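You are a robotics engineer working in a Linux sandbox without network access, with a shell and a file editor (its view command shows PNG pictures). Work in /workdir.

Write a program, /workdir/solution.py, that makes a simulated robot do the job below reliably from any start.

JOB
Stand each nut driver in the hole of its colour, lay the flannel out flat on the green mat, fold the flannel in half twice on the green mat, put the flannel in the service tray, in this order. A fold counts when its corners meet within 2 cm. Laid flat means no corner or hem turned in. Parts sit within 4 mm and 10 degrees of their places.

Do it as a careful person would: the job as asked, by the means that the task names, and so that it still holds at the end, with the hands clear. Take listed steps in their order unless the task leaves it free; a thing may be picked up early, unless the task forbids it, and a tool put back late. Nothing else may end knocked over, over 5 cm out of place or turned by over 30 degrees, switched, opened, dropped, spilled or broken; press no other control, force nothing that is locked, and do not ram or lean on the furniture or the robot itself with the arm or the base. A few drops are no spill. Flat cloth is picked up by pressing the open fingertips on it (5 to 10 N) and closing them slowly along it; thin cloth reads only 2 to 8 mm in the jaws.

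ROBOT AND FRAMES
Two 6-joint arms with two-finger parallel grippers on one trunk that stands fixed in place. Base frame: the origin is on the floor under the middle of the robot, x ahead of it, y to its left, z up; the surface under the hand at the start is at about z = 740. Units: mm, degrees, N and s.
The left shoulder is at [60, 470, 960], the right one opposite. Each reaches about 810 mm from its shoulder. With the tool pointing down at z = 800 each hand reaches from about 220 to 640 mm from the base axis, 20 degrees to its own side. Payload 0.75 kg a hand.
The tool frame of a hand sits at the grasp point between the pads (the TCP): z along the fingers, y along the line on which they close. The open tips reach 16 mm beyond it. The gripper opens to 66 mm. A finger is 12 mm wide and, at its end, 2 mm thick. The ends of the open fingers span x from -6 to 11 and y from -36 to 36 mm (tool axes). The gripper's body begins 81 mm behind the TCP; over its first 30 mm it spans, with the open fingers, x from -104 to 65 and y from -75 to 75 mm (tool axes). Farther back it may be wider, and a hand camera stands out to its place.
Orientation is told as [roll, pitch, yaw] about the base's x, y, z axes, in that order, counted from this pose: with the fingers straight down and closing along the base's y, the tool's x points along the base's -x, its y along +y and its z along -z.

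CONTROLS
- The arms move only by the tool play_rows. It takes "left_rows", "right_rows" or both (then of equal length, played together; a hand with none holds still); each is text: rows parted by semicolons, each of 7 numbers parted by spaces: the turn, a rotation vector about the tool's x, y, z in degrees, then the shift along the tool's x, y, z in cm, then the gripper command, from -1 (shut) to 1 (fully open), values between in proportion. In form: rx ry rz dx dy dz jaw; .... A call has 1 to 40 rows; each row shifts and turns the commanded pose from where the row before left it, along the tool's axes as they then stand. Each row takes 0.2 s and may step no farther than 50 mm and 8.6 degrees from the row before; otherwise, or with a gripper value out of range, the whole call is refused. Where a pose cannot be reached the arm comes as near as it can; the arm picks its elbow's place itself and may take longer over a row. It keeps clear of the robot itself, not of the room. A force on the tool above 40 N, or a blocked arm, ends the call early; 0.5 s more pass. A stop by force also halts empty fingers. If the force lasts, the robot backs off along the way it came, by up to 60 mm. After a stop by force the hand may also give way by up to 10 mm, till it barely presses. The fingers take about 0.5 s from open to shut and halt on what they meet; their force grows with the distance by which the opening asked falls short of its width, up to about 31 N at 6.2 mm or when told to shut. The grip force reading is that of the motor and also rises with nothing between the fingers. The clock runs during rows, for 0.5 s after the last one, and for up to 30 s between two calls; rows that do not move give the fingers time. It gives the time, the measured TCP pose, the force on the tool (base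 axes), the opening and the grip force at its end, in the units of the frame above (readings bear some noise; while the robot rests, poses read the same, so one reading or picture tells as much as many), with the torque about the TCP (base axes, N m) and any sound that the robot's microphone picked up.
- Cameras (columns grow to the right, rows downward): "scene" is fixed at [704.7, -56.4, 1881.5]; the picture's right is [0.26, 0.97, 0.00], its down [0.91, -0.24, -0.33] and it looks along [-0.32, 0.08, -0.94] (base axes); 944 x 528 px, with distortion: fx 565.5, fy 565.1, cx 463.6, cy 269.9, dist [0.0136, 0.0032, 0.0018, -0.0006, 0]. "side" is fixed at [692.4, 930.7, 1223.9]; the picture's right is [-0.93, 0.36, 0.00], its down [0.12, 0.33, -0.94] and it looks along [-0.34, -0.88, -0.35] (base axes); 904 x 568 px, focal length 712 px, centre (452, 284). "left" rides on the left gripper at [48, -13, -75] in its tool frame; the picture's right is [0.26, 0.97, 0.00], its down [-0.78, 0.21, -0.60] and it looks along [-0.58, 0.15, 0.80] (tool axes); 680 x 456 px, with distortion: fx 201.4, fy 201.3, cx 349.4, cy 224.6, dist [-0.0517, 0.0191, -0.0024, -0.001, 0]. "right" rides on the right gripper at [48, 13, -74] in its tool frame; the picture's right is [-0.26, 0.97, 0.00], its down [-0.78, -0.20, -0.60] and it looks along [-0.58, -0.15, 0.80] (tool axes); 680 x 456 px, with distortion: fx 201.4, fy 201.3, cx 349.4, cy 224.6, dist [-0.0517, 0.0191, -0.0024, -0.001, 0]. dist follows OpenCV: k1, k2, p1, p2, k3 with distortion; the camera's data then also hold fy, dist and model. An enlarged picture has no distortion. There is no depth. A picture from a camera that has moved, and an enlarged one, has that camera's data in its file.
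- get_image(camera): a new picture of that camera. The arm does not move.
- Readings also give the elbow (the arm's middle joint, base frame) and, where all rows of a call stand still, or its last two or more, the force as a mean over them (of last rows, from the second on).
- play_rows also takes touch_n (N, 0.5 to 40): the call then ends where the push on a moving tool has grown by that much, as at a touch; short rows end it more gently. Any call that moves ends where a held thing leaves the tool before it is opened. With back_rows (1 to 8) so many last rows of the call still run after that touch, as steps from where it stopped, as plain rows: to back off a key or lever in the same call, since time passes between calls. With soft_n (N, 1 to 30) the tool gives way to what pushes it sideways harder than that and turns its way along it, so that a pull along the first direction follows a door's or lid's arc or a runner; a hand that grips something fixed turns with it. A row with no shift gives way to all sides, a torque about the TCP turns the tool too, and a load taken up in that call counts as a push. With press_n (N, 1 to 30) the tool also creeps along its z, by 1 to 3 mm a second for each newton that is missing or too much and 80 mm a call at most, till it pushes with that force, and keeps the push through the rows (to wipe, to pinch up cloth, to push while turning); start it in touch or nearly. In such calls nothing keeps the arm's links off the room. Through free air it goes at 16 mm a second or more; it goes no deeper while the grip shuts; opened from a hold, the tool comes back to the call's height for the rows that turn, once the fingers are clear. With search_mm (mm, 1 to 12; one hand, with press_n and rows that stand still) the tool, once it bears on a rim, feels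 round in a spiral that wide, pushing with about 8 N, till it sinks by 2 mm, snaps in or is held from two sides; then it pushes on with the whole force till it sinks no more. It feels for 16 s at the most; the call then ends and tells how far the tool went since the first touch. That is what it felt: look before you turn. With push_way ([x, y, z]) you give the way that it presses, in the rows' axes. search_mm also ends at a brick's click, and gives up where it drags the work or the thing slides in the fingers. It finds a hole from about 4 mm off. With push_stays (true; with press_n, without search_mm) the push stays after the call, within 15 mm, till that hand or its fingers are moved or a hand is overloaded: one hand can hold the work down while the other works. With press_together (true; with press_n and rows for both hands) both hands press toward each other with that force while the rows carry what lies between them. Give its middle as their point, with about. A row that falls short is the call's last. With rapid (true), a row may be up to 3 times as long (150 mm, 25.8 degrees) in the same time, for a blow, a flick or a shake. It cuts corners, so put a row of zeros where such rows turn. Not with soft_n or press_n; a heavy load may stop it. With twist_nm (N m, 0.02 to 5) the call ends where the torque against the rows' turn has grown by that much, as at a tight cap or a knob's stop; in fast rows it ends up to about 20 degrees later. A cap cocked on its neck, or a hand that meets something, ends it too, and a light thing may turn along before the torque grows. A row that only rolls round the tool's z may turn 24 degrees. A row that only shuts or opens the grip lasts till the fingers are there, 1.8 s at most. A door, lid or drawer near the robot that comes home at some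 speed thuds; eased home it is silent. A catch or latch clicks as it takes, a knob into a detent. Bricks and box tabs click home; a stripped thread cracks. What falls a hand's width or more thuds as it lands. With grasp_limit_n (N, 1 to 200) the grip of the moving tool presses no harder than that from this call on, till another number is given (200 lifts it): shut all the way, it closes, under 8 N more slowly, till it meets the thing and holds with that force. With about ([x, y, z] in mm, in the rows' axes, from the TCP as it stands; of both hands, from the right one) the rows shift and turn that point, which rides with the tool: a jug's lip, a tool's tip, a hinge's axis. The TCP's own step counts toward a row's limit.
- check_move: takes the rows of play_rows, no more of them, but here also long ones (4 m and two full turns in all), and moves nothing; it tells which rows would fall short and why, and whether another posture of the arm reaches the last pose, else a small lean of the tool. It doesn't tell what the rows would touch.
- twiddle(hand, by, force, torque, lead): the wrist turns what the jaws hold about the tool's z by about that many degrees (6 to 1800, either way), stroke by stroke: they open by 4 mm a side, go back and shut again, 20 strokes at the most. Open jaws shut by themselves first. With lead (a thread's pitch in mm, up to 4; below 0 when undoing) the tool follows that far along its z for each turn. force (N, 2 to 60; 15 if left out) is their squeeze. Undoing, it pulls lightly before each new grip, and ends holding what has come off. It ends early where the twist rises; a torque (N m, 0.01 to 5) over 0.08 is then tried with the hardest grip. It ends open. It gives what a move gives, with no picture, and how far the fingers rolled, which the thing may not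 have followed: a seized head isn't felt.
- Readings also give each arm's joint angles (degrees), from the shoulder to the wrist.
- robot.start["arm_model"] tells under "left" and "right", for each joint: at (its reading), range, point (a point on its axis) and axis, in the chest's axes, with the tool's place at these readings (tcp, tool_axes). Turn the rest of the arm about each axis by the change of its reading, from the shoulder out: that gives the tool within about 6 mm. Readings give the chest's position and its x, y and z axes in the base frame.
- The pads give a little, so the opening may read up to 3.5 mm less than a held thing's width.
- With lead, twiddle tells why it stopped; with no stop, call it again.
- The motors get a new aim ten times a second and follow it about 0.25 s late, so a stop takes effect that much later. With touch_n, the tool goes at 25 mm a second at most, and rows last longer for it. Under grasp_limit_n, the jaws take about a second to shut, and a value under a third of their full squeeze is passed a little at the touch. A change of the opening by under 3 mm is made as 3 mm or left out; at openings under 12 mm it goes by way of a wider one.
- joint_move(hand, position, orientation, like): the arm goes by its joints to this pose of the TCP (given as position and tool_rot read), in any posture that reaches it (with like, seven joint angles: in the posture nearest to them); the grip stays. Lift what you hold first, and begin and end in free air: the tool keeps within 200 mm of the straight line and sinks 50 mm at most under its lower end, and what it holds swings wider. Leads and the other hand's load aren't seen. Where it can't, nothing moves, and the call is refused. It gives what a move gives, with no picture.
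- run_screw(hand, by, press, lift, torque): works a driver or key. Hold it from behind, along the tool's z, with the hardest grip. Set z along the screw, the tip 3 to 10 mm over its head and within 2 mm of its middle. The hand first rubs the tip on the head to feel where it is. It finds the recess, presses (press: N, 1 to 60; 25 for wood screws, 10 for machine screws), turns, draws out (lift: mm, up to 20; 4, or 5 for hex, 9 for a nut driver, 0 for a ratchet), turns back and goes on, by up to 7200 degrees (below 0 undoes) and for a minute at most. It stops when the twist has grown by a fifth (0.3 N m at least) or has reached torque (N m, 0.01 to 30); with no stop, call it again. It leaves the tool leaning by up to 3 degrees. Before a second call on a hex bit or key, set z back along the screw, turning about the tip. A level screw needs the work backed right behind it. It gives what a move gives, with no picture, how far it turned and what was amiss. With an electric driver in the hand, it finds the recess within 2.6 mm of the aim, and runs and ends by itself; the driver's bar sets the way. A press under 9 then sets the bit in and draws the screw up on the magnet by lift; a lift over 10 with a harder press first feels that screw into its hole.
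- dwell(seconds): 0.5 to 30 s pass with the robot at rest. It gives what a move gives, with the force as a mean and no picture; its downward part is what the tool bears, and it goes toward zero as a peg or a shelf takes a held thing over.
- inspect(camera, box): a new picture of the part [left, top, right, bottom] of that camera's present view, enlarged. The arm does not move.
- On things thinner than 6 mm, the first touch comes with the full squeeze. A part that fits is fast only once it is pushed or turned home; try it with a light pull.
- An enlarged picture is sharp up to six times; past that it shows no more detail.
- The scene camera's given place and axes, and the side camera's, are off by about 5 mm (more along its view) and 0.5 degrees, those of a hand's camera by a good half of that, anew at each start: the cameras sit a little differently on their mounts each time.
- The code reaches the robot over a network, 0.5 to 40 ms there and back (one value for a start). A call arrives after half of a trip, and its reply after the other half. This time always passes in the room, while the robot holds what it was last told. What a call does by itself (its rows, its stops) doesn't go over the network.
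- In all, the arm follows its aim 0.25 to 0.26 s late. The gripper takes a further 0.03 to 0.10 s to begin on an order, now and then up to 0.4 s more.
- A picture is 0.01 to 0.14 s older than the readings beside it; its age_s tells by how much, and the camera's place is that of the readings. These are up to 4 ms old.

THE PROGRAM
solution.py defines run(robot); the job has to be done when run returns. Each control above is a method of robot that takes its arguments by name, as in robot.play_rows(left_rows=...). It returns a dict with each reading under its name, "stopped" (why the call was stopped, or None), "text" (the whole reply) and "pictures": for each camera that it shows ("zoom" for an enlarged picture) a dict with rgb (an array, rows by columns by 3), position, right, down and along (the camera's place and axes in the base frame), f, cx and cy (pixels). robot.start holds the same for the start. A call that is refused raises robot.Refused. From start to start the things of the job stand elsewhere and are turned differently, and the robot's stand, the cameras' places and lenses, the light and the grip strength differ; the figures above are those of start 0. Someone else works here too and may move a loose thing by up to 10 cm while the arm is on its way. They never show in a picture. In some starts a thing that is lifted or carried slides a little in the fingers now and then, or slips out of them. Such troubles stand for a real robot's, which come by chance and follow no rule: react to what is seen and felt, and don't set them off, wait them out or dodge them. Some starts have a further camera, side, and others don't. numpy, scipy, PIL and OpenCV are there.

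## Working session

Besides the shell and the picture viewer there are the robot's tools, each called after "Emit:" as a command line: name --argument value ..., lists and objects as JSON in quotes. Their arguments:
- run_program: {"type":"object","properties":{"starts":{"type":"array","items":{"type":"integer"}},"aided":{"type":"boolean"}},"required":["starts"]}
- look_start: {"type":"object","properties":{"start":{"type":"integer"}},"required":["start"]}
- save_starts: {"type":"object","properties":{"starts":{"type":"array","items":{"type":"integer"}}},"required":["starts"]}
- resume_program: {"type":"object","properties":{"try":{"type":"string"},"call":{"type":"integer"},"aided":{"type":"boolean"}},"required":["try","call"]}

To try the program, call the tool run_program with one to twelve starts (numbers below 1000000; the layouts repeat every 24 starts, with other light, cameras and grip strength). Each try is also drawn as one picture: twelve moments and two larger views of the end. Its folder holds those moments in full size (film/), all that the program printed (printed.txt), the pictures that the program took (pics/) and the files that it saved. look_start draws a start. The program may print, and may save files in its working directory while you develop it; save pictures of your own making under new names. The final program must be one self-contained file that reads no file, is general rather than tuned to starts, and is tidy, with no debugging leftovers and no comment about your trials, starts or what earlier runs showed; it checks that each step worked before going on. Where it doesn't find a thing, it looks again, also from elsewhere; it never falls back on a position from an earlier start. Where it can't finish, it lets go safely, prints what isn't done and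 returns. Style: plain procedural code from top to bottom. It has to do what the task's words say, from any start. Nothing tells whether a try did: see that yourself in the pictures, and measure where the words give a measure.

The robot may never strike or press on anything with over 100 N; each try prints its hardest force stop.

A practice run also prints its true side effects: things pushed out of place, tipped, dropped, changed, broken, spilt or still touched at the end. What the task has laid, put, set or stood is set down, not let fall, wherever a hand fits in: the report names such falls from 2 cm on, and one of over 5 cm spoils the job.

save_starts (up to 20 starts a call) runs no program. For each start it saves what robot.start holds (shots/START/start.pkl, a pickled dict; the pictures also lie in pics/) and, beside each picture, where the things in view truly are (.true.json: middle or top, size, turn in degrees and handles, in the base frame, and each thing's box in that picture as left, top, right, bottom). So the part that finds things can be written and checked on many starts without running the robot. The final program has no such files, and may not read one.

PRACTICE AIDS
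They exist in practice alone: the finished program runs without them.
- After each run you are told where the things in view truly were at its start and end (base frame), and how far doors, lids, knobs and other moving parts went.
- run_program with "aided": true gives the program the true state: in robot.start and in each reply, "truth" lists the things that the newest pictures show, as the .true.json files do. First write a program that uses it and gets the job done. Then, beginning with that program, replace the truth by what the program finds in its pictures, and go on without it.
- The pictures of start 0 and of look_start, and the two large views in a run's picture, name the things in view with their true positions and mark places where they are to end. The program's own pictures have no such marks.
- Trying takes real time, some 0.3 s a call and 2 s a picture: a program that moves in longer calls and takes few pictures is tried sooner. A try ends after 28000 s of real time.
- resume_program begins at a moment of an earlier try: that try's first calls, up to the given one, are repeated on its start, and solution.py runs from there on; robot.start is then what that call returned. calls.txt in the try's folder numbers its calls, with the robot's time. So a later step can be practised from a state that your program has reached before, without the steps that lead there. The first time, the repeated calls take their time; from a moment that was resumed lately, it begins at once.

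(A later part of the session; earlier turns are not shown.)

```bash
cd /workdir; cat src/h_cloth_sight.py src/j_cloth_moves.py
```

```text
# ---------------------------------------------------------------- seeing the flannel

LONG_SIDE, SHORT_SIDE, HEM, STRIPE_PITCH, CLOTH_CELL = 392.0, 335.0, 17.0, 90.0, 1.5
DIAGONALS = (135, 225, 315, 45)  # toward the near left, near right, far right and far left corner


def cloth_in(camera, centre, half, z):
    """The flannel in a top view: its mask, its outline and where its red stripes are, or None."""
    view, places, valid = top_view(camera, centre, half, z, CLOTH_CELL)
    warmth = (view[..., 0] - view[..., 2]) / (view.sum(-1) + 20)
    on_mat = within(S.mat, (-MAT_HALF, MAT_HALF), places, -4)
    in_tray = within(S.tray, TRAY_OUTSIDE, places, 12)
    yellow = (view[..., 1] - view[..., 2]) / (view.sum(-1) + 20)
    sure = valid & (warmth > 0.18) & (yellow > 0.15)
    if sure.sum() < 500:
        return None
    usual, usual_yellow = np.median(warmth[sure]), np.median(yellow[sure])
    stripes = (warmth > 0.9 * usual) & (tint(view)[..., 0] > np.median(tint(view)[sure, 0]) + 0.28)
    coloured = np.where(in_tray, (yellow > usual_yellow * np.maximum(0.52, 0.84 * warmth / usual)) & (warmth > 0.42 * usual),
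                        (yellow > 0.68 * usual_yellow) & (warmth > 0.7 * usual) | stripes)
    coloured = np.where(on_mat, warmth > 0.45 * usual, coloured) & valid
    coloured = cv2.morphologyEx(coloured.astype(np.uint8), cv2.MORPH_OPEN, np.ones((3, 3), np.uint8))
    mask = coloured | in_tray & cv2.morphologyEx(coloured, cv2.MORPH_CLOSE, np.ones((1, 13), np.uint8))
    mask = cv2.morphologyEx(mask, cv2.MORPH_CLOSE, cv2.getStructuringElement(cv2.MORPH_ELLIPSE, (7, 7)))
    contour = max(cv2.findContours(mask, cv2.RETR_EXTERNAL, cv2.CHAIN_APPROX_NONE)[0], key=cv2.contourArea, default=None)
    if contour is None or cv2.contourArea(contour) * CLOTH_CELL ** 2 < 6000:
        return None
    mask = cv2.drawContours(np.zeros_like(mask), [contour], 0, 1, -1)
    outline = ndimage.gaussian_filter1d(places[contour[:, 0, 1], contour[:, 0, 0]], 1.0, 0, mode="wrap")
    ground = (mask == 0) & ((view[..., 1] > 1.12 * view[..., 0]) | (warmth > 0.06) & ~on_mat)
    cloth = SimpleNamespace(centre=centre, origin=places[0, 0], outline=evenly(outline, 2.0), mask=mask.astype(np.float32),
                            ground=ground.astype(np.float32), coloured=coloured.astype(np.float32),
                            view=view,  # DEV
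                            depth=cv2.distanceTransform(mask, cv2.DIST_L2, 5) * CLOTH_CELL - CLOTH_CELL / 2,
                            stripes=(stripes & (mask | coloured & on_mat)).astype(np.float32),
                            share=mask.sum() * CLOTH_CELL ** 2 / (LONG_SIDE * SHORT_SIDE), middle=places[mask > 0].mean(0))
    cloth.corners = sharp_corners(cloth)
    return cloth


def value_at(cloth, layer, places):
    places = np.asarray(places, float)
    cells = ((places[..., :2] - cloth.origin) / CLOTH_CELL)[..., ::-1]
    return sample(layer, cells.reshape(-1, 1, 2)).reshape(places.shape[:-1])


def evenly(outline, step):
    """A closed outline with its points evenly spaced, going anticlockwise."""
    closed = np.vstack([outline, outline[:1]])
    if np.sum(closed[:-1, 0] * closed[1:, 1] - closed[1:, 0] * closed[:-1, 1]) < 0:
        closed = closed[::-1]
    run = np.r_[0, np.cumsum(length(np.diff(closed, axis=0)))]
    return np.stack([np.interp(np.arange(0, run[-1], step), run, closed[:, i]) for i in (0, 1)], -1)


def sharp_corners(cloth):
    """The points of the outline that jut out, each matched with the looks of a true corner."""
    outline = cloth.outline
    ahead, behind = (unit(np.roll(outline, shift, 0) - outline) for shift in (-12, 12))
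    angles = np.degrees(np.arctan2(ahead[:, 0] * behind[:, 1] - ahead[:, 1] * behind[:, 0], np.sum(ahead * behind, 1))) % 360
    peaks = np.flatnonzero((angles == ndimage.minimum_filter1d(angles, 17, mode="wrap")) & (angles < 145))
    return [match_corner(cloth, outline[i], heading(ahead[i]) + angles[i] / 2, angles[i]) for i in peaks]


def match_corner(cloth, place, inward, angle):
    """Fit two square edges, with a stripe beside the short one; `long` is the long one's heading."""
    steps = np.arange(4.0, 35.0, 5.0)
    row = lambda offset: np.stack([np.full(len(steps), offset), steps], -1)
    inside, outside = (np.vstack([row(offset), row(offset)[:, ::-1]]) for offset in (3.0, -3.0))
    places = place + np.stack(np.mgrid[-6:7:1.5, -6:7:1.5], -1).reshape(-1, 1, 2)
    best = SimpleNamespace(place=place, inward=inward, angle=angle, long=inward, likeness=0.0)
    for turn in np.arange(-20, 21, 4):
        for side in (-1, 1):
            axes = np.array([direction(inward + turn + 45 * side), direction(inward + turn - 45 * side)])
            seen = lambda layer, points: value_at(cloth, layer, places + points @ axes).mean(1)
            stripe = np.max([seen(cloth.stripes, row(offset)) for offset in HEM + np.array([-3, 0, 3])], 0)
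            likeness = (seen(cloth.mask, inside) * (1 - seen(cloth.mask, outside))) ** 2 * (0.3 + 0.7 * stripe)
            if likeness.max() > max(best.likeness, 0.2):
                fitted = places[likeness > likeness.max() - 0.02, 0].mean(0)
                best = SimpleNamespace(place=fitted, inward=inward + turn, angle=angle, long=inward + turn + 45 * side,
                                       likeness=likeness.max())
    return best


def near_grips(cloth):
    """For each hand, the outermost spot where the side that faces the robot runs straight across the stripes."""
    slopes = np.gradient(ndimage.gaussian_filter(cloth.stripes, 1.5))
    along = S.mat[2] - 90 + wrap(np.angle(np.sum((slopes[0] + 1j * slopes[1]) ** 2), True) / 2 - S.mat[2] + 90, 180)
    chords = np.roll(cloth.outline, -7, 0) - cloth.outline
    before, after = np.roll(unit(chords), 7, 0), unit(chords)
    local = to_frame(np.array([0, 0, along]), cloth.outline)
    allowed = np.full(len(local), 24.0)
    for corner in cloth.corners:
        if corner.likeness > 0.6 and abs(wrap(corner.long - along, 180)) < 40:
            allowed[length(cloth.outline - corner.place) < 24] = 42.0
    straight = np.minimum(before @ direction(along), after @ direction(along)) > np.cos(np.radians(allowed))
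    if abs(wrap(along - S.mat[2] + 90)) > 40 or straight.sum() < 80:
        return {}
    spots = np.flatnonzero(straight & (np.abs(local[:, 1] - np.median(local[straight, 1])) < 20 + allowed))
    grips = {}
    for hand, sign, inset in zip(HANDS, (-1, 1), (4, 7)):
        i = (spots[np.argmax(sign * local[spots, 0])] - sign * inset) % len(local)
        inner = cloth.outline[(i - 18 * sign) % len(local)]
        beyond = np.max(sign * (local[local[:, 1] < local[i, 1] + 70, 0] - local[i, 0]))
        grips[hand] = SimpleNamespace(place=cloth.outline[i], index=i, beyond=beyond,
                                      inward=wrap(heading(sign * (cloth.outline[i] - inner)) + 90))
    return grips


def side_is_straight(cloth, grips):
    """Whether the flannel lies broad, and its outline runs fairly straight from one grip to the other."""
    left, right = grips["left"], grips["right"]
    arc = np.roll(cloth.outline, -left.index, 0)[:(right.index - left.index) % len(cloth.outline) + 1]
    chord = right.place - left.place
    return cloth.share > 0.42 and length(chord) > 235 and np.abs((arc - left.place) @ across(unit(chord))).max() < 28


def sides_of(corners):
    return length(np.roll(corners, -1, 0) - corners)


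def outermost(cloth, way):
    """The corner of the outline that lies farthest along a heading."""
    place = cloth.outline[np.argmax(cloth.outline @ direction(way))]
    seen = min(cloth.corners, key=lambda corner: length(corner.place - place), default=None)
    return seen.place if seen and seen.likeness > 0.6 and length(seen.place - place) < 6 else place


def squareness(cloth):
    """The heading nearest to the mat's along which the sides of an oblong outline run."""
    sides = np.roll(cloth.outline, -10, 0) - cloth.outline
    return S.mat[2] + np.angle(np.sum(np.exp(4j * (np.arctan2(sides[:, 1], sides[:, 0]) - np.radians(S.mat[2])))), True) / 4


def four_corners(cloth):
    """The corners of an outline, anticlockwise from the one nearest the mat's near left."""
    return np.array([outermost(cloth, squareness(cloth) + way) for way in DIAGONALS])


def oblong(cloth):
    """The same corners, but of the oblong that fits the sides best."""
    frame = np.array([0, 0, squareness(cloth)])
    local = to_frame(frame, cloth.outline)
    runs = unit(np.roll(local, -5, 0) - np.roll(local, 5, 0)) @ direction(np.array([270, 0, 90, 180]))
    near, right, far, left = (np.median(local[run > 0.9 * run.max(), i % 2]) for i, run in enumerate(runs.T))
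    return from_frame(frame, [[near, left], [near, right], [far, right], [far, left]])


def stray_stripes(cloth, way):
    """Where stripes lie that belong to a corner turned back, with the striped hem farthest along a heading."""
    places = cloth.origin + CLOTH_CELL * np.argwhere(cloth.stripes * cloth.depth > 4)
    from_hem = np.max(oblong(cloth) @ direction(way)) - places @ direction(way)
    stray = places[np.abs(wrap(from_hem - HEM, STRIPE_PITCH)) > 21]
    log("STRAY", len(stray))  # DEV
    return stray if len(stray) > 20 else stray[:0]


def creased(cloth, way):
    """Whether a close look at the corner that lies farthest along a heading shows an edge well inside the outline."""
    centre = outermost(cloth, way) - 25 * direction(way)
    view, places, _ = top_view(take_close_up("scene", square_round(centre, 60, TABLE_Z)), centre, 50, TABLE_Z + 3, 0.6)
    depth, redness = value_at(cloth, cloth.depth, places), tint(view)[..., 0]
    plain = (depth > 3) & ~ndimage.binary_dilation(redness > np.median(redness[depth > 3]) + 0.2, iterations=5)
    slope = ndimage.gaussian_gradient_magnitude(np.log(view[..., 0] + view[..., 1] + 20), 1.3)
    edges = ndimage.label(plain & (slope > max(0.009, 4.5 * np.median(slope[plain]))))[0]
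    deep = (edges > 0) & (np.bincount(edges.ravel())[edges] > 22) & (depth > 16)
    log("CREASED", deep.sum())  # DEV
    return deep.sum() > 70


def unevenness(cloth):
    """Below 1 where the flannel lies with a long edge toward the robot, and no corner or hem turned in."""
    corners = four_corners(cloth)
    lack = np.tile([LONG_SIDE, SHORT_SIDE], 2) - sides_of(corners)
    dent = max(cv2.pointPolygonTest(corners.astype(np.float32), tuple(point), True) for point in cloth.outline)
    likeness = [max((each.likeness for each in cloth.corners if length(each.place - corner) < 10), default=0) for corner in corners]
    log("flat?", lack, "dent %.1f" % dent, np.array(likeness) * 10, "share %.3f" % cloth.share, to_frame(S.mat, corners).astype(int).tolist())  # DEV
    return max(lack.max() / 16, dent / 14, (1 - cloth.share) / 0.025, (1 - min(likeness)) / 0.55)


def cloth_on_table(middle=None):
    """The flannel as seen from above, in a field round the mat or round another middle."""
    middle = S.mat[:2] if middle is None else middle
    return cloth_in(take_close_up("scene", mat_corners(90) + at_height(middle - S.mat[:2], 0)), middle, MAT_HALF + 130, TABLE_Z + 3)


def look_at_cloth(hands=HANDS, middle=None):
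    """Move these hands out of the way and look at the flannel from above."""
    park(hands, mat_corners(10) if middle is None else np.vstack([mat_corners(10), tray_corners()]))
    cloth = cloth_on_table(middle)
    describe(cloth)  # DEV
    if time.time() - T0 > S.cap: raise Trouble('time')  # DEV
    if cloth is None:
        raise Trouble("the flannel is not to be seen")
    if S.last["t"] > PATIENCE:
        raise Trouble("too many attempts have failed")
    return cloth


def lies_as_before(cloth):
    """Whether no part of the flannel has come on to ground that was bare."""
    now = cloth_on_table(cloth.centre)
    bare = ndimage.binary_erosion(cloth.ground, iterations=5)
    if now is not None and np.sum(now.mask[bare]) * CLOTH_CELL ** 2 >= 1500: log("MOVED", np.sum(now.mask[bare]) * CLOTH_CELL ** 2)  # DEV
    return now is not None and np.sum(now.mask[bare]) * CLOTH_CELL ** 2 < 1500


# ---------------------------------------------------------------- handling the flannel

PINCH_OPENING, SWEEP_OPENING, HANDS_APART = 38.0, 44.0, 235.0
SWEEP_TILTS = (1.5, -1.0, 4.0, -3.0)  # a hand goes on to the next after a miss
PATS = np.array([[26, 26], [9, 30], [30, 9], [9, 9]])  # how far from a corner, along both its edges


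class Mishap(Trouble):
    """The flannel was missed or lost, and has to be looked at afresh."""


def tell_of(mishap):
    log("MISHAP", sys._getframe(1).f_code.co_name, mishap)  # DEV
    print("At %.0f s: %s; trying again." % (S.last["t"], mishap))


def reaching(hand, place, twist):
    """The posture at a place with the fingers leaning outward no more than is needed, or None."""
    for lean in range(0, 100, 2):
        axes = tool_axes(bearing(hand, place), lean) @ about_z(-twist)
        for q in postures(hand, place, axes, TIP, 1):
            if q[2] > 36 and abs(q[3]) < 90:
                return q
    return None


def reach_at(hand, height):
    """How far from its shoulder a hand can carry the flannel at a height above the mat."""
    for radius in range(min(810, int(700 + height)), 500, -5):
        if reaching(hand, at_height(SHOULDER[hand][:2] + [radius, 0], TABLE_Z + height), 0) is not None:
            break
    return radius - 5.0


def yaw_of(hand):
    """Where the hand would face if its lean away from the shoulder were taken out."""
    place, axes = aimed_at(hand)
    side = at_height(across(direction(bearing(hand, place))), 0)
    return bearing(hand, place) + np.degrees(np.arctan2(side @ -axes[:, 0], side @ axes[:, 1]))


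def holds_cloth(hand):
    return 0.7 < width(hand) < 25


def carry(paths):
    """Follow paths with the flannel. The fingers hardly feel it, so only the next look tells whether it was lost."""
    for _ in range(4):
        stopped = follow(paths)
        if not stopped or all(np.abs(path[-1] - S.reading[hand]).max() < 4 for hand, path in paths.items()):
            return
        if "left the tool" not in stopped:
            break
        done = np.argmin(sum(length(np.array(path) - S.reading[hand]) for hand, path in paths.items()))
        paths = {hand: path[done + 1:] or path[-1:] for hand, path in paths.items()}
        for hand in paths:
            anchor(hand)
    raise Mishap(stopped)


def glide(stations, yaws=None, step=26.0):
    """Carry the flannel through stations, each with a place for every hand, leaning as the reach needs."""
    routes = {hand: np.array([aimed_at(hand)[0]] + [station[hand] for station in stations]) for hand in stations[0]}
    run = np.r_[0, np.cumsum(np.max([length(np.diff(places, axis=0)) for places in routes.values()], 0) + 1e-6)]
    first = {hand: yaw_of(hand) for hand in routes}
    spin = {hand: wrap(yaws[hand] - first[hand]) if yaws else 0.0 for hand in routes}
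    count = int(max(run[-1] / step, *(abs(angle) / 7 for angle in spin.values()))) + 1
    paths = {}
    for hand, places in routes.items():
        q, paths[hand] = S.goal[hand], []
        for share in np.arange(1, count + 1) / count:
            place = np.array([np.interp(share * run[-1], run, places[:, i]) for i in range(3)])
            twist = np.clip(first[hand] + share * spin[hand] - bearing(hand, place), -150, 150)
            ideal, axes = reaching(hand, place, twist), tool_pose(hand, q)[1]
            turn = np.zeros(3) if ideal is None else turn_of(axes.T @ tool_pose(hand, ideal)[1])
            q = solve_near(hand, place, axes @ turned(turn * min(1.0, 14.0 / (length(turn) + 1e-9))), q)
            paths[hand].append(q)
    carry(paths)


def above_mat(place, height):
    return at_height(place, TABLE_Z + height)


def abreast(left, span, height, way=None):
    """A station with the left hand over a place and the right hand a span from it, by default along the mat."""
    way = S.mat[2] - 90 if way is None else way
    return {"left": above_mat(left, height), "right": above_mat(left[:2] + span * direction(way), height)}


def span_of(where=now_at):
    return length(where("left")[0] - where("right")[0])


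def hang_up(left, height, yaws):
    """Raise the flannel that both hands hold, till it hangs between them along the mat."""
    start, gap = aimed_at("left")[0], aimed_at("right")[0] - aimed_at("left")[0]
    span, way = max(length(gap) - 20, HANDS_APART), heading(gap)
    glide([abreast(start[:2] + share ** 2 * (left - start[:2]), span, 60 + np.sqrt(share) * (height - 60),
                   way + share * wrap(S.mat[2] - 90 - way)) for share in (0.1, 0.3, 0.5, 0.75, 1)], yaws)


def stretch():
    """Part the hands till the flannel holds them back; returns the span at which it is just straight."""
    left = aimed_at("left")[0]
    slack = np.clip(span_of(aimed_at) - span_of(), -4, 4)
    while span_of(aimed_at) - span_of() < slack + 8:
        if span_of() > LONG_SIDE + 45:
            raise Mishap("the flannel does not hang between the hands")
        glide([abreast(left, span_of(aimed_at) + 13, left[2] - TABLE_Z)])
    log("SPAN", span_of()); snap()  # DEV
    return span_of()


def tipped(axes, toward, angle):
    """These axes, turned so that the fingertips point more toward a heading."""
    return turned(angle * at_height(direction(toward - 90), 0)) @ axes


def low_pose(hand, spots, yaw, toward=0.0, tilt=0.0, ground=TABLE_Z, most=48):
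    """The least lean with which the fingertips can touch the ground at these spots, or None."""
    outward = 1 if abs(wrap(yaw - bearing(hand, spots[0]))) <= 90 else -1
    for lean in range(0, most + 1, 4):
        axes = tipped(tool_axes(yaw, outward * lean), toward, tilt)
        options = [[q for q in postures(hand, at_height(spot, ground - 6), axes, TIP, 1)
                    if q[2] > 34 and abs(q[3]) < 100 and headroom(hand, q, ground=TABLE_Z - 20) > 0] for spot in spots]
        if all(options):
            return SimpleNamespace(hand=hand, spot=spots[0], yaw=yaw, lean=lean, axes=axes, ground=ground, posture=options[0][0])
    return None


def facing(hand, place, line_heading):
    """Of the two ways along a line, the one that leads away from the shoulder."""
    return bearing(hand, place) + wrap(line_heading - bearing(hand, place), 180)


def plan_pinch(hand, cloth, target, shun=()):
    """Where and how both fingers can press on the cloth nearest to a target; None if out of reach."""
    grid = target + np.stack(np.mgrid[-60:61:2, -60:61:2], -1).reshape(-1, 2)
    grid = grid[within(S.mat, (-MAT_HALF, MAT_HALF), grid, -3)]
    feet = np.array([[x, y] for x in (-5, 5) for y in (-PINCH_OPENING / 2 - 1.5, PINCH_OPENING / 2 + 1.5)])
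    plans = []
    for turn in np.arange(-90, 90, 7.5) if len(grid) else []:
        yaw = bearing(hand, target) + turn
        cramped = value_at(cloth, cloth.depth, grid[:, None] + from_frame(np.array([0, 0, yaw]), feet)).min(1) < 4
        plan = not cramped.all() and low_pose(hand, [grid[np.argmin(length(grid - target) + 1000 * cramped)]], yaw)
        if plan and arms_apart(hand, plan.posture) > 38:
            plan.cost = length(plan.spot - target) + 0.25 * plan.lean + 0.04 * abs(turn)
            plan.cost += sum(max(0.0, 20 - 0.5 * abs(wrap(yaw - failed, 180))) for failed in shun)
            plans.append(plan)
    return min(plans, key=lambda plan: plan.cost, default=None)


def plan_sweep(hand, edge, inward, yaw):
    """How one finger, on the mat before an edge, can sweep all layers up against the other; None if out of reach."""
    spots = [edge + (share * SWEEP_OPENING - 6) * direction(inward) for share in (0.5, 1)]
    plan = low_pose(hand, spots, yaw, inward, SWEEP_TILTS[S.misses[hand] % len(SWEEP_TILTS)])
    if plan:
        plan.inward = inward
    return plan


def hover(plans, cloth, opening, top):
    """Bring the open fingers over their spots; returns whether the flannel still lies as it was seen."""
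    for plan in plans:
        travel(plan.hand, line(plan.hand, plan.posture, above_mat(plan.spot, top + 20))[-1], opening, TABLE_Z + top + 80)
    settle([plan.hand for plan in plans], 2.0)
    return lies_as_before(cloth)


def close_on_cloth(plans, paths, openings, press, regrips=0):
    """Shut the fingers while they press on the mat and follow their paths, and lift them; returns whether that went through.

    The grip stays weak where the last bit of the order is left out; only opening a little cures that.
    """
    down = list(unit(sum(plan.axes.T @ -UP for plan in plans)))
    stopped = follow(paths, openings, press_n=press, push_way=down)
    if stopped and "left the tool" in stopped:
        stopped = follow({hand: path[-4:] for hand, path in paths.items()}, 0.0, press_n=press, push_way=down)
    if stopped:
        log("CLOSE STOPPED")  # DEV
        let_go(list(paths), openings[0])
        return False
    for _ in range(regrips):
        weak = [hand for hand in paths if S.last[hand + "_grasp_force"] < 12 and width(hand) < 5]
        if weak:
            follow({hand: [S.goal[hand]] * 4 for hand in weak}, [10, 0, 0, 0], press_n=4.0, push_way=down)
    log("GRIP", [(plan.hand, int(plan.yaw), plan.lean, plan.spot, now_at(plan.hand)[0], width(plan.hand)) for plan in plans])  # DEV
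    draw_off({hand: 38 * UP for hand in paths}, 9)
    for hand in paths:
        anchor(hand)
    log("HELD", "sweep" if hasattr(plans[0], "inward") else "pinch", [(width(hand), int(S.last[hand + "_grasp_force"])) for hand in paths])  # DEV
    return True


def pinch(plan, cloth, top):
    """Pinch up a ridge of the top layer; returns whether that worked."""
    if not hover([plan], cloth, PINCH_OPENING, top):
        return False
    move(plan.hand, at_height(plan.spot, plan.ground + 2), plan.axes, step=7)
    openings = PINCH_OPENING * np.r_[1, np.linspace(1, 0, 6), 0]
    return close_on_cloth([plan], {plan.hand: [S.goal[plan.hand]] * 8}, openings, 7.0) and holds_cloth(plan.hand)


def sweep(plans, cloth):
    """Take an edge, with all its layers, between the fingers; returns whether that worked."""
    shares, paths = np.r_[0, 0, np.linspace(0, 0.7, 8), 1, 1, 1, 1], {}
    if not hover(plans, cloth, SWEEP_OPENING, 20.0):
        return False
    follow({plan.hand: line(plan.hand, S.goal[plan.hand], above_mat(plan.spot, 4), count=6) for plan in plans})
    for plan in plans:
        q, paths[plan.hand] = S.goal[plan.hand], []
        for share in shares:
            place = above_mat(plan.spot + share * SWEEP_OPENING / 2 * direction(plan.inward), 4)
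            q = solve_near(plan.hand, place, tipped(plan.axes, plan.inward, 6.0 * share ** 1.5), q)
            paths[plan.hand].append(q)
    if not close_on_cloth(plans, paths, SWEEP_OPENING * (1 - shares), 4.0, 3):
        return False
    empty = [hand for hand in HANDS if width(hand) < 0.4]
    for hand in empty:
        S.misses[hand] += 1
    if empty:
        log("SWEEP MISSED", empty, S.misses); tipsnap(half=60)  # DEV
        draw_off({hand: -20 * UP for hand in HANDS}, 9)
        leave_edge()
    return not empty


def draw_off(shifts, step):
    follow({hand: line(hand, S.goal[hand], aimed_at(hand)[0] + shift, step=step) for hand, shift in shifts.items()})


def press_along(plan, cloth, shift, turn, height=4.0):
    """Press both fingertips on the flannel as planned, and slide and turn it."""
    if hover([plan], cloth, FULLY_OPEN, 20.0 + height):
        hand = plan.hand
        move(hand, above_mat(plan.spot, height), step=7)
        path = line(hand, S.goal[hand], above_mat(plan.spot + shift + 6 * unit(shift), height), about_z(turn) @ plan.axes, step=8)
        follow({hand: [S.goal[hand]] * 3 + path}, press_n=3.0, push_way=list(plan.axes.T @ -UP))
        draw_off({hand: 60 * UP}, 12)


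def slide(cloth, spots, shift, turn=0.0):
    """Slide the flannel along the mat and turn it, by the first of these spots that is in reach."""
    spots = [spot for spot in spots if value_at(cloth, cloth.depth, spot) > 42]
    plans = (low_pose(hand, [spot, spot + shift], bearing(hand, spot + shift) - turn / 2) for spot in spots for hand in HANDS[::-1])
    plan = next(filter(None, plans), None)
    log("slide", shift, turn, plan and (plan.hand, plan.spot, plan.lean))  # DEV
    if plan:
        press_along(plan, cloth, shift, turn)


def let_go(hands, opening=30.0):
    """Open the fingers where they are and draw them up out of the cloth."""
    set_opening(hands, opening)
    draw_off({hand: 60 * UP for hand in hands}, 15)


def lead_edge(ends, way, height, tilt, most=48, ahead=0.0):
    """Lead a held edge along a heading to each hand's place, the fingertips trailing by a tilt as far as the reach allows."""
    poses = {}
    for hand, end in ends.items():
        yaw = yaw_of(hand) + wrap(way + 90 - yaw_of(hand), 180)
        spots = [end[:2], end[:2] + ahead * direction(way)]
        options = (low_pose(hand, spots, yaw, way + 180, less, TABLE_Z + height + 4, most) for less in range(tilt, -61, -5))
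        pose = next(filter(None, options), None)
        poses[hand] = (above_mat(end, height), pose.axes if pose else None)
        log("lead edge", hand, to_frame(S.mat, end), height, tilt, pose and (pose.lean, int(np.degrees(np.arcsin(-pose.axes[:2, 2] @ direction(way))))))  # DEV
    count = max(len(line(hand, S.goal[hand], *poses[hand], step=14)) for hand in ends)
    carry({hand: line(hand, S.goal[hand], *poses[hand], count=count) for hand in ends})


def leave_edge(hands=HANDS):
    """Open the fingers while they rise, so that the edge springs flat."""
    follow({hand: line(hand, S.goal[hand], aimed_at(hand)[0] + 12 * UP, count=5) for hand in hands}, [12, 24, 40, 56, 64])
    draw_off({hand: 30 * UP for hand in hands}, 12)


def come_over(spots, poses, height):
    """Bring the shut fingertips over the first of these spots, in the first pose that reaches all; returns that, or None."""
    hands = HANDS if to_frame(S.mat, spots[0])[1] > 60 else HANDS[::-1]
    plan = next(filter(None, (low_pose(hand, spots, *pose) for hand in hands for pose in poses(hand))), None)
    log("come over", len(spots), to_frame(S.mat, spots[0]), plan and (plan.hand, plan.lean))  # DEV
    if plan:
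        if arms_apart(plan.hand, plan.posture) < 60:
            park([other_hand(plan.hand)], mat_corners(10))
        travel(plan.hand, line(plan.hand, plan.posture, above_mat(plan.spot, height))[-1], 0.0, TABLE_Z + 60)
        settle([plan.hand], 2.0)
    return plan


def comb(start, way, layers, tilt=3.0):
    """Hold the top layer down with one finger, and with the other stroke out along a heading what is turned in."""
    plan = come_over([start, start + FULLY_OPEN / 2 * direction(way)], lambda hand: [(facing(hand, start, way + 90), way, tilt)], 40)
    if plan:
        hand, openings = plan.hand, np.r_[0, 0, np.linspace(0, FULLY_OPEN, 8), FULLY_OPEN]
        height = 3 + 2 * layers
        move(hand, above_mat(start, height), step=8)
        places = (above_mat(start + half * direction(way), height + half * np.radians(tilt)) for half in openings / 2)
        follow({hand: [line(hand, S.goal[hand], place)[-1] for place in places]}, openings, press_n=3.0, push_way=list(plan.axes.T @ -UP))
        draw_off({hand: 45 * UP}, 12)
        anchor(hand)


def pat(spots, layers):
    """Pat these spots with the shut fingertips, so that creases lie flat."""
    plan = come_over(spots, lambda hand: [(bearing(hand, spots[0]), S.mat[2] + 180, tilt) for tilt in (0, 10, 20, 30)], 32)
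    if plan:
        path = [S.goal[plan.hand]]
        for spot in spots:
            low = np.interp(distance_from(plan.hand, spot), [240, 450], [1, -5])  # the arm is stiffer near its shoulder
            for height in (32, 32, 20, 10, low + 5, low, low, 10, 24, 32):
                path += line(plan.hand, path[-1], above_mat(spot, height + 2 * (layers - 1)), plan.axes)
        follow({plan.hand: path[3:]})
        move(plan.hand, above_mat(spots[-1], 70), step=20, opening=30.0)


def pat_corner(cloth, way, layers):
    """Pat the corner that lies farthest along a heading."""
    pat(outermost(cloth, way) - PATS @ [direction(way - 45), direction(way + 45)], layers)


def put_down():
    """After a mishap, lower whatever may still hang in the fingers on to the mat and let it go."""
    hands = [hand for hand in HANDS if S.opening[hand] == 0]
    spots = from_frame(S.mat, np.linspace([-40, 0], [-150, 190], 20))
    for _ in range(2):
        try:
            for hand in hands:
                anchor(hand)
            if hands and max(aimed_at(hand)[0][2] for hand in hands) > TABLE_Z + 70:
                spot = spots[np.argmax(distance_from(hands[0], spots) < 730)]
                if len(hands) == 2:
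                    spot = from_frame(S.mat, np.maximum(to_frame(S.mat, spot), [-200, HANDS_APART / 2]))
                stations = (abreast(spot, HANDS_APART * (len(hands) - 1), height) for height in (300, 60))
                glide([{hand: station[hand] for hand in hands} for station in stations])
            break
        except Mishap:
            continue
    let_go(hands or HANDS)
```

```bash
cd /workdir; cat src/k_spreading.py src/m_stowing.py src/z_run.py
```

```text
# ---------------------------------------------------------------- spreading the flannel
# Hung from a corner, the flannel has a stretch of its far hem level, next to the far end of a long edge.
# Stretched between these two, it hangs flat, with the other long edge free.

HANGING_Z = 1390.0
FLAP = 36.0  # how far a held edge lies beyond the fingertips when it is put down
HANG = SHORT_SIDE - FLAP  # from the fingertips down to the free edge, held by a long edge


def take_corner(cloth, useless):
    """With the right hand, pinch the flannel where it looks most like a true corner, but not near a useless place."""
    failed = []
    for _ in range(5):
        plans = []
        for corner in cloth.corners + [SimpleNamespace(place=cloth.middle, likeness=-0.5)]:
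            plan = plan_pinch("right", cloth, corner.place, failed)
            if plan:
                worth = corner.likeness + length(corner.place - cloth.middle) / 800 - plan.cost / 100
                plans.append((worth - (useless is not None and length(plan.spot - useless) < 110), plan))
        if not plans:
            break
        log("take worth %.2f cost %.0f" % (max(w for w, _ in plans), max(plans, key=lambda rated: rated[0])[1].cost))  # DEV
        plan = max(plans, key=lambda rated: rated[0])[1]
        if pinch(plan, cloth, 75.0 if cloth.share < 0.35 else 35.0):
            return
        let_go(["right"])
        cloth, failed = look_at_cloth(), failed + [plan.yaw]
    raise Mishap("the right hand could not pinch the flannel")


def hanging_spot():
    """A spot well inside the mat over which both hands can work."""
    local = np.stack(np.mgrid[-110:1:10, -110:201:10], -1).reshape(-1, 2)
    spots = from_frame(S.mat, local)
    return spots[np.argmin(distance_from("right", spots) + 3 * (distance_from("left", spots) - 720).clip(0)
                           + 2 * (330 - spots[:, 0]).clip(0) + (local - [-20, 0]) ** 2 @ [0.01, 0.004])]


def pointing(hand, place, lean, twist):
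    """The posture at a place with the fingers leaning away from the shoulder, or None."""
    options = postures(hand, place, tool_axes(bearing(hand, place), lean) @ about_z(-twist), TIP, 1)
    return next((q for q in options if abs(q[3]) < 90 and q[2] > 28), None)


def roll_to(hand, angle):
    """Turn the wrist's last joint, and let the flannel come to rest."""
    q = np.r_[S.goal[hand][:5], angle]
    carry({hand: list(np.linspace(S.goal[hand], q, int(abs(angle - S.goal[hand][5]) / 8) + 2)) + [q] * 4})


def sight_hem(stands, steepest):
    """Look from both stands of the left hand for the best spot on a level hem; None unless it is seen twice."""
    top, cameras, found = now_at("right")[0], [take_picture("left")], None
    facing = bearing("left", top)
    for _ in range(4):
        stands.reverse()
        follow({"left": line("left", S.goal["left"], *tool_pose("left", stands[0], TIP), step=20) + [stands[0]]})
        cameras.append(take_picture("left"))
        spots = [spot for spot in hem_spots(sorted(cameras[-2:], key=lambda camera: camera["position"][2]), top, facing)
                 if spot.slope < steepest and abs(spot.slant) < 35 and spot.contrast > 0.4 and 285 < spot.depth < 395]
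        before, found = found, min(spots, key=lambda spot: spot.depth + spot.slope + 0.2 * abs(spot.slant), default=None)
        if found is None:
            return None
        log("hem", found.place, "depth %.0f slope %.0f slant %.0f contrast %.1f" % (found.depth, found.slope, found.slant, found.contrast))  # DEV
        if before and min(length(spot.place - before.place) for spot in spots) < 5:
            return found
    return None


def grip_hem(spot):
    """From below, get the left hand's fingers round a hanging hem and shut them; returns whether they hold it."""
    forward = at_height(direction(bearing("left", spot.place)), 0)
    options = (pointing("left", spot.place + 8 * (forward + UP), lean, 90) for lean in range(135, 109, -5))
    q = next((q for q in options if q is not None), None)
    if q is None:
        return False
    place, axes = tool_pose("left", q, TIP)
    before = line("left", q, place - 65 * axes[:, 2])[-1]
    follow({"left": swing("left", S.goal["left"], before)}, 44.0)
    settle(["left"], 2.0)
    move("left", place, axes, step=14)
    set_opening(["left"], 0.0, 3)
    move("left", place - 45 * forward, step=14)
    log("HELD hem", holds_cloth("left"), width("left"), "lean %.0f" % np.degrees(np.arccos(-axes[2, 2]))); snap(); take_picture("left")  # DEV
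    return holds_cloth("left")


def catch_hem():
    """Hang the flannel from the right hand and turn it till the left hand can take its level hem."""
    spot = hanging_spot()
    top, facing = at_height(spot, HANGING_Z), bearing("left", spot)
    roll = 160.0 * np.sign(S.goal["right"][5])
    glide([{"right": above_mat(aimed_at("right")[0], 200)}, {"right": top}], {"right": bearing("right", spot) - 0.9 * roll})
    stands = [pointing("left", at_height(spot - 200 * direction(facing), HANGING_Z - depth), 97, 0) for depth in (400, 350)]
    travel("left", stands[0], FULLY_OPEN, 930)
    settle(["left"], 4.0)
    for turn, share in enumerate(np.r_[1:-1.1:-0.25, -0.6:1.1:0.4]):
        roll_to("right", share * roll)
        hem = sight_hem(stands, 12 if turn < 9 else 22)
        if hem and grip_hem(hem):
            return True
        if hem:
            move("left", aimed_at("left")[0] - at_height(50 * direction(facing), 30), opening=FULLY_OPEN)
            follow({"left": swing("left", S.goal["left"], stands[0])})
    snap()  # DEV
    return False


def trail_out():
    """Draw the flannel that hangs from the right hand along the mat, so that its lowest corner lies bare; returns where it lets go."""
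    park(["left"], mat_corners(10))
    start, end = from_frame(S.mat, [[-20, 130], [-40, -170]])
    start = end + unit(start - end) * min(300, 300 - (distance_from("right", start) - 640))
    glide([{"right": above_mat(start, 500)}, {"right": above_mat(0.8 * start + 0.2 * end, 420)}, {"right": above_mat(end, 130)}])
    let_go(["right"])
    return end


def farthest_left(height, side):
    """How far along the mat the left hand can carry the flannel at a height."""
    xs = np.arange(-200.0, 241.0, 4.0)
    reached = distance_from("left", from_frame(S.mat, np.c_[xs, np.full(len(xs), side)])) < reach_at("left", height)
    return xs[reached].max(initial=xs[0])


def home_side():
    """How far left on the mat the flannel is to lie: the more so, the farther the mat is from the left shoulder."""
    return np.interp(distance_from("left", S.mat), [720, 860], [196, 222])


def near_limit():
    """How near the robot an edge may lie on the mat and still be taken."""
    return max(-188.0, 238 - S.mat[0])


def lay_away(span, side, height=HANG + 16):
    """Lay the flannel that hangs roughly by a long edge down away from the robot, so that its free edge lies nearest."""
    start = max(230 - S.mat[0], -205)
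    while farthest_left(110, side) < start + 225:
        side += 5
    run = min(290.0, farthest_left(110, side) - start)
    station = lambda x, height: abreast(from_frame(S.mat, [start + x, side]), span, height)
    glide([station(10, height + 40), station(0, height)])
    set_opening(HANDS, 0.0, 4)
    glide([station(200, height - 100)], step=36)
    glide([station(run, 110)], step=18)
    let_go(HANDS)


def open_up(cloth, useless):
    """Get a long edge of the flannel to lie on the near side of the mat; failing that, returns where the useless grip lies."""
    take_corner(cloth, useless)
    if not catch_hem():
        return trail_out()
    end = abreast(from_frame(S.mat, [-100, home_side() - 35]), 290, 390)
    halfway = {hand: (aimed_at(hand)[0] + end[hand]) / 2 for hand in HANDS}
    halfway["right"] += 60 * unit(halfway["right"] - halfway["left"])
    glide([halfway, end])
    span = stretch() - 6
    lay_away(span, home_side() - 18 + min(span - 382, 0), HANG)
    return None


def plan_hem_grip(hand, grip):
    """How to sweep up an edge that lies on the mat, a little askew if the reach needs that; None if out of reach."""
    if to_frame(S.mat, grip.place)[0] < 9 - MAT_HALF[0]:
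        return None
    ways = grip.inward + np.array([0, 8, 16, 24, -10])
    return next(filter(None, (plan_sweep(hand, grip.place, way, facing(hand, grip.place, way + 90)) for way in ways)), None)


def handy_place(hand, grip):
    """Where a spot on the near side of the flannel has to lie for a hand to take it."""
    x, y = max(280 - S.mat[0], -181), to_frame(S.mat, grip.place)[1]
    if hand == "left":
        y = min(home_side() - grip.beyond, 200)
        while y < 199 and distance_from(hand, from_frame(S.mat, [x, y])) > 670:
            y += 2
    return from_frame(S.mat, [x, y])


def take_near_side(cloth):
    """Slide the ends of the near side to where the hands can take them, and take them; returns the grips and their plans."""
    for _ in range(6):
        grips = near_grips(cloth)
        if not grips:
            break
        plans = [plan_hem_grip(hand, grips[hand]) for hand in HANDS]
        if all(plans) and sweep(plans, cloth):
            return grips, plans
        if not all(plans):
            hand = HANDS[bool(plans[0])]
            place = grips[hand].place
            slide(cloth, place + np.arange(40, 200, 5)[:, None] * unit(cloth.middle - place), handy_place(hand, grips[hand]) - place)
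        cloth = look_at_cloth()
    raise Mishap("the near side of the flannel is out of reach")


def lift_edge(cloth):
    """Take the near side by its ends and stretch it in the air along the mat; returns the span, and where the left hand is."""
    grips, plans = take_near_side(cloth)
    side = home_side() - grips["left"].beyond
    hang_up(from_frame(S.mat, [-90, side]), HANG + 62, {plan.hand: S.mat[2] + plan.yaw - plan.inward for plan in plans})
    return stretch(), side


def lay_out(span, side):
    """Lay the flannel that hangs by a long edge flat toward the robot, till that edge falls open over the table's."""
    station = lambda x, height: abreast(from_frame(S.mat, [x, side]), span, height)
    run = HANG + 45
    far = min(near_limit() - 50 + FLAP + run, farthest_left(HANG + 25, side))
    near = max(far - run, 212 - S.mat[0])
    log("LAY OUT far %.0f near %.0f short %.0f" % (far, near, near - far + run))  # DEV
    glide([station(far, HANG + 44)])
    settle(HANDS, 5.0)
    glide([station(far - 5, HANG + 18), station(far - 45, HANG - 14)], step=18)
    glide([station(near + 55, 62)], step=18)
    lead_edge(station(near, 0), S.mat[2] + 180, 19, 0)
    leave_edge()


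def shift_on_to_mat(cloth, depth):
    """The least shift that brings the flannel wholly on to the mat. Its near edge may hang over the table's."""
    corners = to_frame(S.mat, four_corners(cloth))
    if corners[:2, 0].min() < -MAT_HALF[0] - 12:
        corners[:2, 0] = corners[2:, 0] - depth
    low, high = np.array([near_limit(), 3 - MAT_HALF[1]]), MAT_HALF - 3
    return about_z(S.mat[2])[:2, :2] @ np.clip(0, low - corners.min(0), high - corners.max(0))


def slide_flat(cloth, shift):
    """Slide the flannel from as near its leading side as a hand reaches; returns how it then lies."""
    slide(cloth, cloth.middle + np.arange(130, -1, -10)[:, None] * unit(shift), shift)
    return look_at_cloth()


def slide_on_to_mat(cloth, depth):
    """Slide the flannel that lies flat and this deep wholly on to the mat; returns how it then lies."""
    for _ in range(3):
        shift = shift_on_to_mat(cloth, depth)
        if length(shift) < 6:
            break
        cloth = slide_flat(cloth, shift + 5 * unit(shift))
    return cloth


def smooth_out(cloth):
    """Slide the flannel that has been laid out on to the mat, and flatten its corners; returns how it then lies."""
    cloth = slide_on_to_mat(cloth, SHORT_SIDE)
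    if cloth.share > 0.93 and unevenness(cloth) > 0.7:
        for corner, way in zip(oblong(cloth), squareness(cloth) + np.array(DIAGONALS)):
            lack = (corner - outermost(cloth, way)) @ direction(way)
            log("corner lack %.0f" % lack)  # DEV
            if 10 < lack < 38:
                comb(corner - (2 * lack + 18) * direction(way), way, 1)
        cloth = look_at_cloth()
    if 0.7 < unevenness(cloth) < 1.8:
        for way in DIAGONALS[:2]:
            pat_corner(cloth, S.mat[2] + way, 1)
        cloth = look_at_cloth()
    return cloth


def spread_flannel(folded):
    """Get the flannel flat on the mat, a long edge toward the robot; returns how it lies."""
    laid_out, layings, useless = False, 0, None
    for _ in range(30):
        cloth = look_at_cloth()
        save_state("round%d" % S.count)  # DEV
        if laid_out and cloth.share > 0.6 or unevenness(cloth) < 1.8:
            cloth = smooth_out(cloth)
            if unevenness(cloth) < 1 and length(shift_on_to_mat(cloth, SHORT_SIDE)) < 10:
                return cloth
        try:
            grips = near_grips(cloth)
            log("GRIPS", [(g.place, int(g.inward), int(g.beyond)) for g in grips.values()], grips and side_is_straight(cloth, grips))  # DEV
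            if layings < 5 and not folded and grips and side_is_straight(cloth, grips):
                # A hem that is turned under comes out only when it hangs free, so the edges take turns.
                laid_out = not laid_out and length(grips["left"].place - grips["right"].place) > LONG_SIDE - 77
                layings += 1
                log("DO", "lay_out" if laid_out else "lay_away")  # DEV
                (lay_out if laid_out else lay_away)(*lift_edge(cloth))
            else:
                laid_out, layings, folded = False, 0, False
                log("DO open_up")  # DEV
                useless = open_up(cloth, useless)
        except Mishap as mishap:
            tell_of(mishap)
            laid_out = False
            put_down()
    raise Trouble("the flannel could not be laid flat")


# ---------------------------------------------------------------- putting the flannel in the tray

WALL = TRAY_INSIDE[0][1]  # the inside of the wall next to the mat, in the tray's y
TRAY_LANE = -160.0  # in the tray's x: where the hand keeps clear of the nut drivers


def by_the_tray():
    return from_frame(S.mat, [0, 200])


def last_fold(packet, expected):
    """The middle of the last fold, which lies opposite the striped hems, and the heading from those hems to it."""
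    corners = oblong(packet)
    middles = (corners + np.roll(corners, -1, 0)) / 2
    ways, scores = unit(np.roll(middles, 2, 0) - middles), []
    for middle, way in zip(middles, ways):
        band = middle + np.arange(-60, 61, 4)[:, None, None] * across(way) + np.arange(12, 45, 2)[:, None] * way
        scores.append(value_at(packet, packet.stripes, band).max(1).mean() + 0.3 * way @ direction(expected))
    side = np.argmax(scores)
    log("striped", np.array(scores) * 10, "depth", length(middles[side - 2] - middles[side]))  # DEV
    return middles[side - 2], heading(ways[side])


def over_wall(yaw):
    """The place farthest over the tray's wall to which the right hand can bring the flannel."""
    for y, height in np.linspace([WALL + 50, 50], [WALL - 28, 85], 27):
        for lane in TRAY_LANE + np.array([5, 0, -5]):
            end = above_mat(from_frame(S.tray, [lane, y]), height)
            q = reaching("right", end, yaw - bearing("right", end))
            if q is not None and headroom("right", q, ground=TABLE_Z - 20) > 0:
                return end
    raise Trouble("the tray is out of reach")


def draw_on_to_wall():
    """With the right hand, draw the flannel round by the fold that it holds, and leave that on the tray's wall."""
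    start, end = to_frame(S.mat, aimed_at("right")[0]), over_wall(S.mat[2] + 180)
    move("right", above_mat(from_frame(S.mat, start + [0, 25]), 55), tool_axes(S.mat[2]), step=10)
    for x, y, turn in ((50, 25, 30), (100, 55, 65), (125, 115, 105), (115, 200, 150), (85, 300, 180)):
        glide([{"right": above_mat(from_frame(S.mat, start + [x, y]), 55)}], {"right": S.mat[2] + turn}, 18)
    log("wall end", to_frame(S.tray, end), end[2] - TABLE_Z)  # DEV
    lane = to_frame(S.tray, end)[0]
    glide([{"right": above_mat(from_frame(S.tray, [lane, WALL - back]), 58)} for back in (140, 40)] + [{"right": end}], step=18)
    settle(["right"], 4.0)
    gaps("wall", S.mat[2] - 90); zsnap(square_round(end, 130, TABLE_Z + 10))  # DEV
    leave_edge(["right"])


def draw_into_tray(packet, fold, way):
    """With the left hand, take the fold from the tray's wall, and draw the flannel on to the floor."""
    spot = fold - min(32, to_frame(S.tray, fold)[1] - WALL - 8) * direction(way)
    if take_jutting_end("left", packet, spot, way, (16, 38), 58):
        for y, height, tilt in ((-70, 52, 45), (30, 50, 35), (65, 28, 30)):
            lead_edge({"left": from_frame(S.tray, [TRAY_LANE, y])}, S.tray[2] + 90, height, tilt)
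            gaps("drag", way + 180); zsnap(square_round(aimed_at("left")[0], 150, TABLE_Z + 10))  # DEV
        leave_edge(["left"])


def slide_into_tray(packet, fold, way):
    """With the left hand, press on the fold that lies on the tray's floor, and slide the rest of the flannel in."""
    spot, end = fold - 24 * direction(way), from_frame(S.tray, [TRAY_LANE + 10, WALL + 232])
    plan = low_pose("left", [spot, end], way + 180, ground=TRAY_FLOOR_Z)
    log("slide in", to_frame(S.tray, spot), plan and plan.lean)  # DEV
    if plan is None:
        raise Mishap("the flannel on the tray's wall is out of reach")
    press_along(plan, packet, end - spot, wrap(S.tray[2] + 90 - way), 14.0)


def bring_into_tray():
    """Draw the folded flannel into the tray by its last fold, and check that it is still folded."""
    middle, way = S.mat[:2], S.mat[2] - 90
    for _ in range(9):
        packet = look_at_cloth(middle=middle)
        fold, way = last_fold(packet, way)
        inside, turn = to_frame(S.tray, fold)[1] - WALL, wrap(S.mat[2] - 90 - way)
        log("PACKET", sides_of(oblong(packet))[:2], "fold at", to_frame(S.mat, fold), "way %.0f inside %.0f" % (way, inside)); save_state("packet%d" % S.count); gaps("look", way + 180)  # DEV
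        if within(S.tray, TRAY_INSIDE, packet.outline, 3).all():
            topsnap(packet.middle, 130); zsnap(square_round(packet.middle, 130, TABLE_Z))  # DEV
            return check_fold(packet, way + 180, STRIP_DEPTH, PACKET_LENGTH)
        if not 0.185 < packet.share < 0.31:
            raise Mishap("the flannel has come out of its folds")
        try:
            if inside > 46:
                slide_into_tray(packet, fold, way)
            elif inside > 14:
                draw_into_tray(packet, fold, way)
            elif abs(turn) > 20:
                turn = np.clip(turn, -120, 120)
                slide(packet, [packet.middle], from_frame(S.mat, [near_limit() + 120, -60]) - packet.middle, turn)
                way += turn
            else:
                take_at_edge(packet, STRIP_DEPTH / 2, -32)
                middle, way = by_the_tray(), way + 180
                draw_on_to_wall()
        except Mishap as mishap:
            tell_of(mishap)
            leave_edge()
    raise Mishap("the folded flannel could not be brought into the tray")


def fetch_back():
    """With the left hand, put the flannel back on the mat if it lies in the tray."""
    for _ in range(5):
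        cloth = look_at_cloth(middle=by_the_tray())
        spots = cloth.origin + CLOTH_CELL * np.argwhere(cloth.depth > 26)
        spots = spots[within(S.tray, TRAY_INSIDE, spots, -36)]
        if not len(spots):
            return
        spot = spots[np.argmin(length(spots - cloth.middle))]
        plan = low_pose("left", [spot], bearing("left", spot), ground=TRAY_FLOOR_Z)
        if plan and pinch(plan, cloth, 45.0):
            glide([{"left": above_mat(from_frame(S.tray, [TRAY_LANE, WALL]), 300)}])
        put_down()


def stow_flannel():
    """Put the folded flannel in the tray; where that spoils its folds, fold it afresh."""
    for attempt in range(4):
        if attempt:
            fetch_back()
            fold_flannel(True)
        try:
            return bring_into_tray()
        except Mishap as mishap:
            tell_of(mishap)
    raise Trouble("the flannel did not keep its folds")
# ---------------------------------------------------------------- the job

def clear_away():
    """Put down what is still held, and take the hands out of the way."""
    if min(S.opening.values()) == 0:
        put_down()
    park(HANDS, square_round(np.array([480.0, 0.0]), 300, TABLE_Z))


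def run(robot):
    begin(robot)
    steps = [("finding the mat and the holes", survey), ("standing the nut drivers", stand_drivers),
             ("laying the flannel flat and folding it", fold_flannel), ("putting the flannel in the tray", stow_flannel)]
    try:
        while steps:
            steps[0][1]()
            save_state("after%d" % (4 - len(steps)))  # DEV
            steps.pop(0)
        print("Done.")
    except (Trouble, robot.Refused) as trouble:
        print("Not done: %s (%s)." % ("; ".join(name for name, _ in steps), trouble))
        import traceback; log(traceback.format_exc())  # DEV
        try:
            clear_away()
        except (Trouble, robot.Refused) as trouble:
            print("The hands could not be taken out of the way (%s)." % trouble)
```

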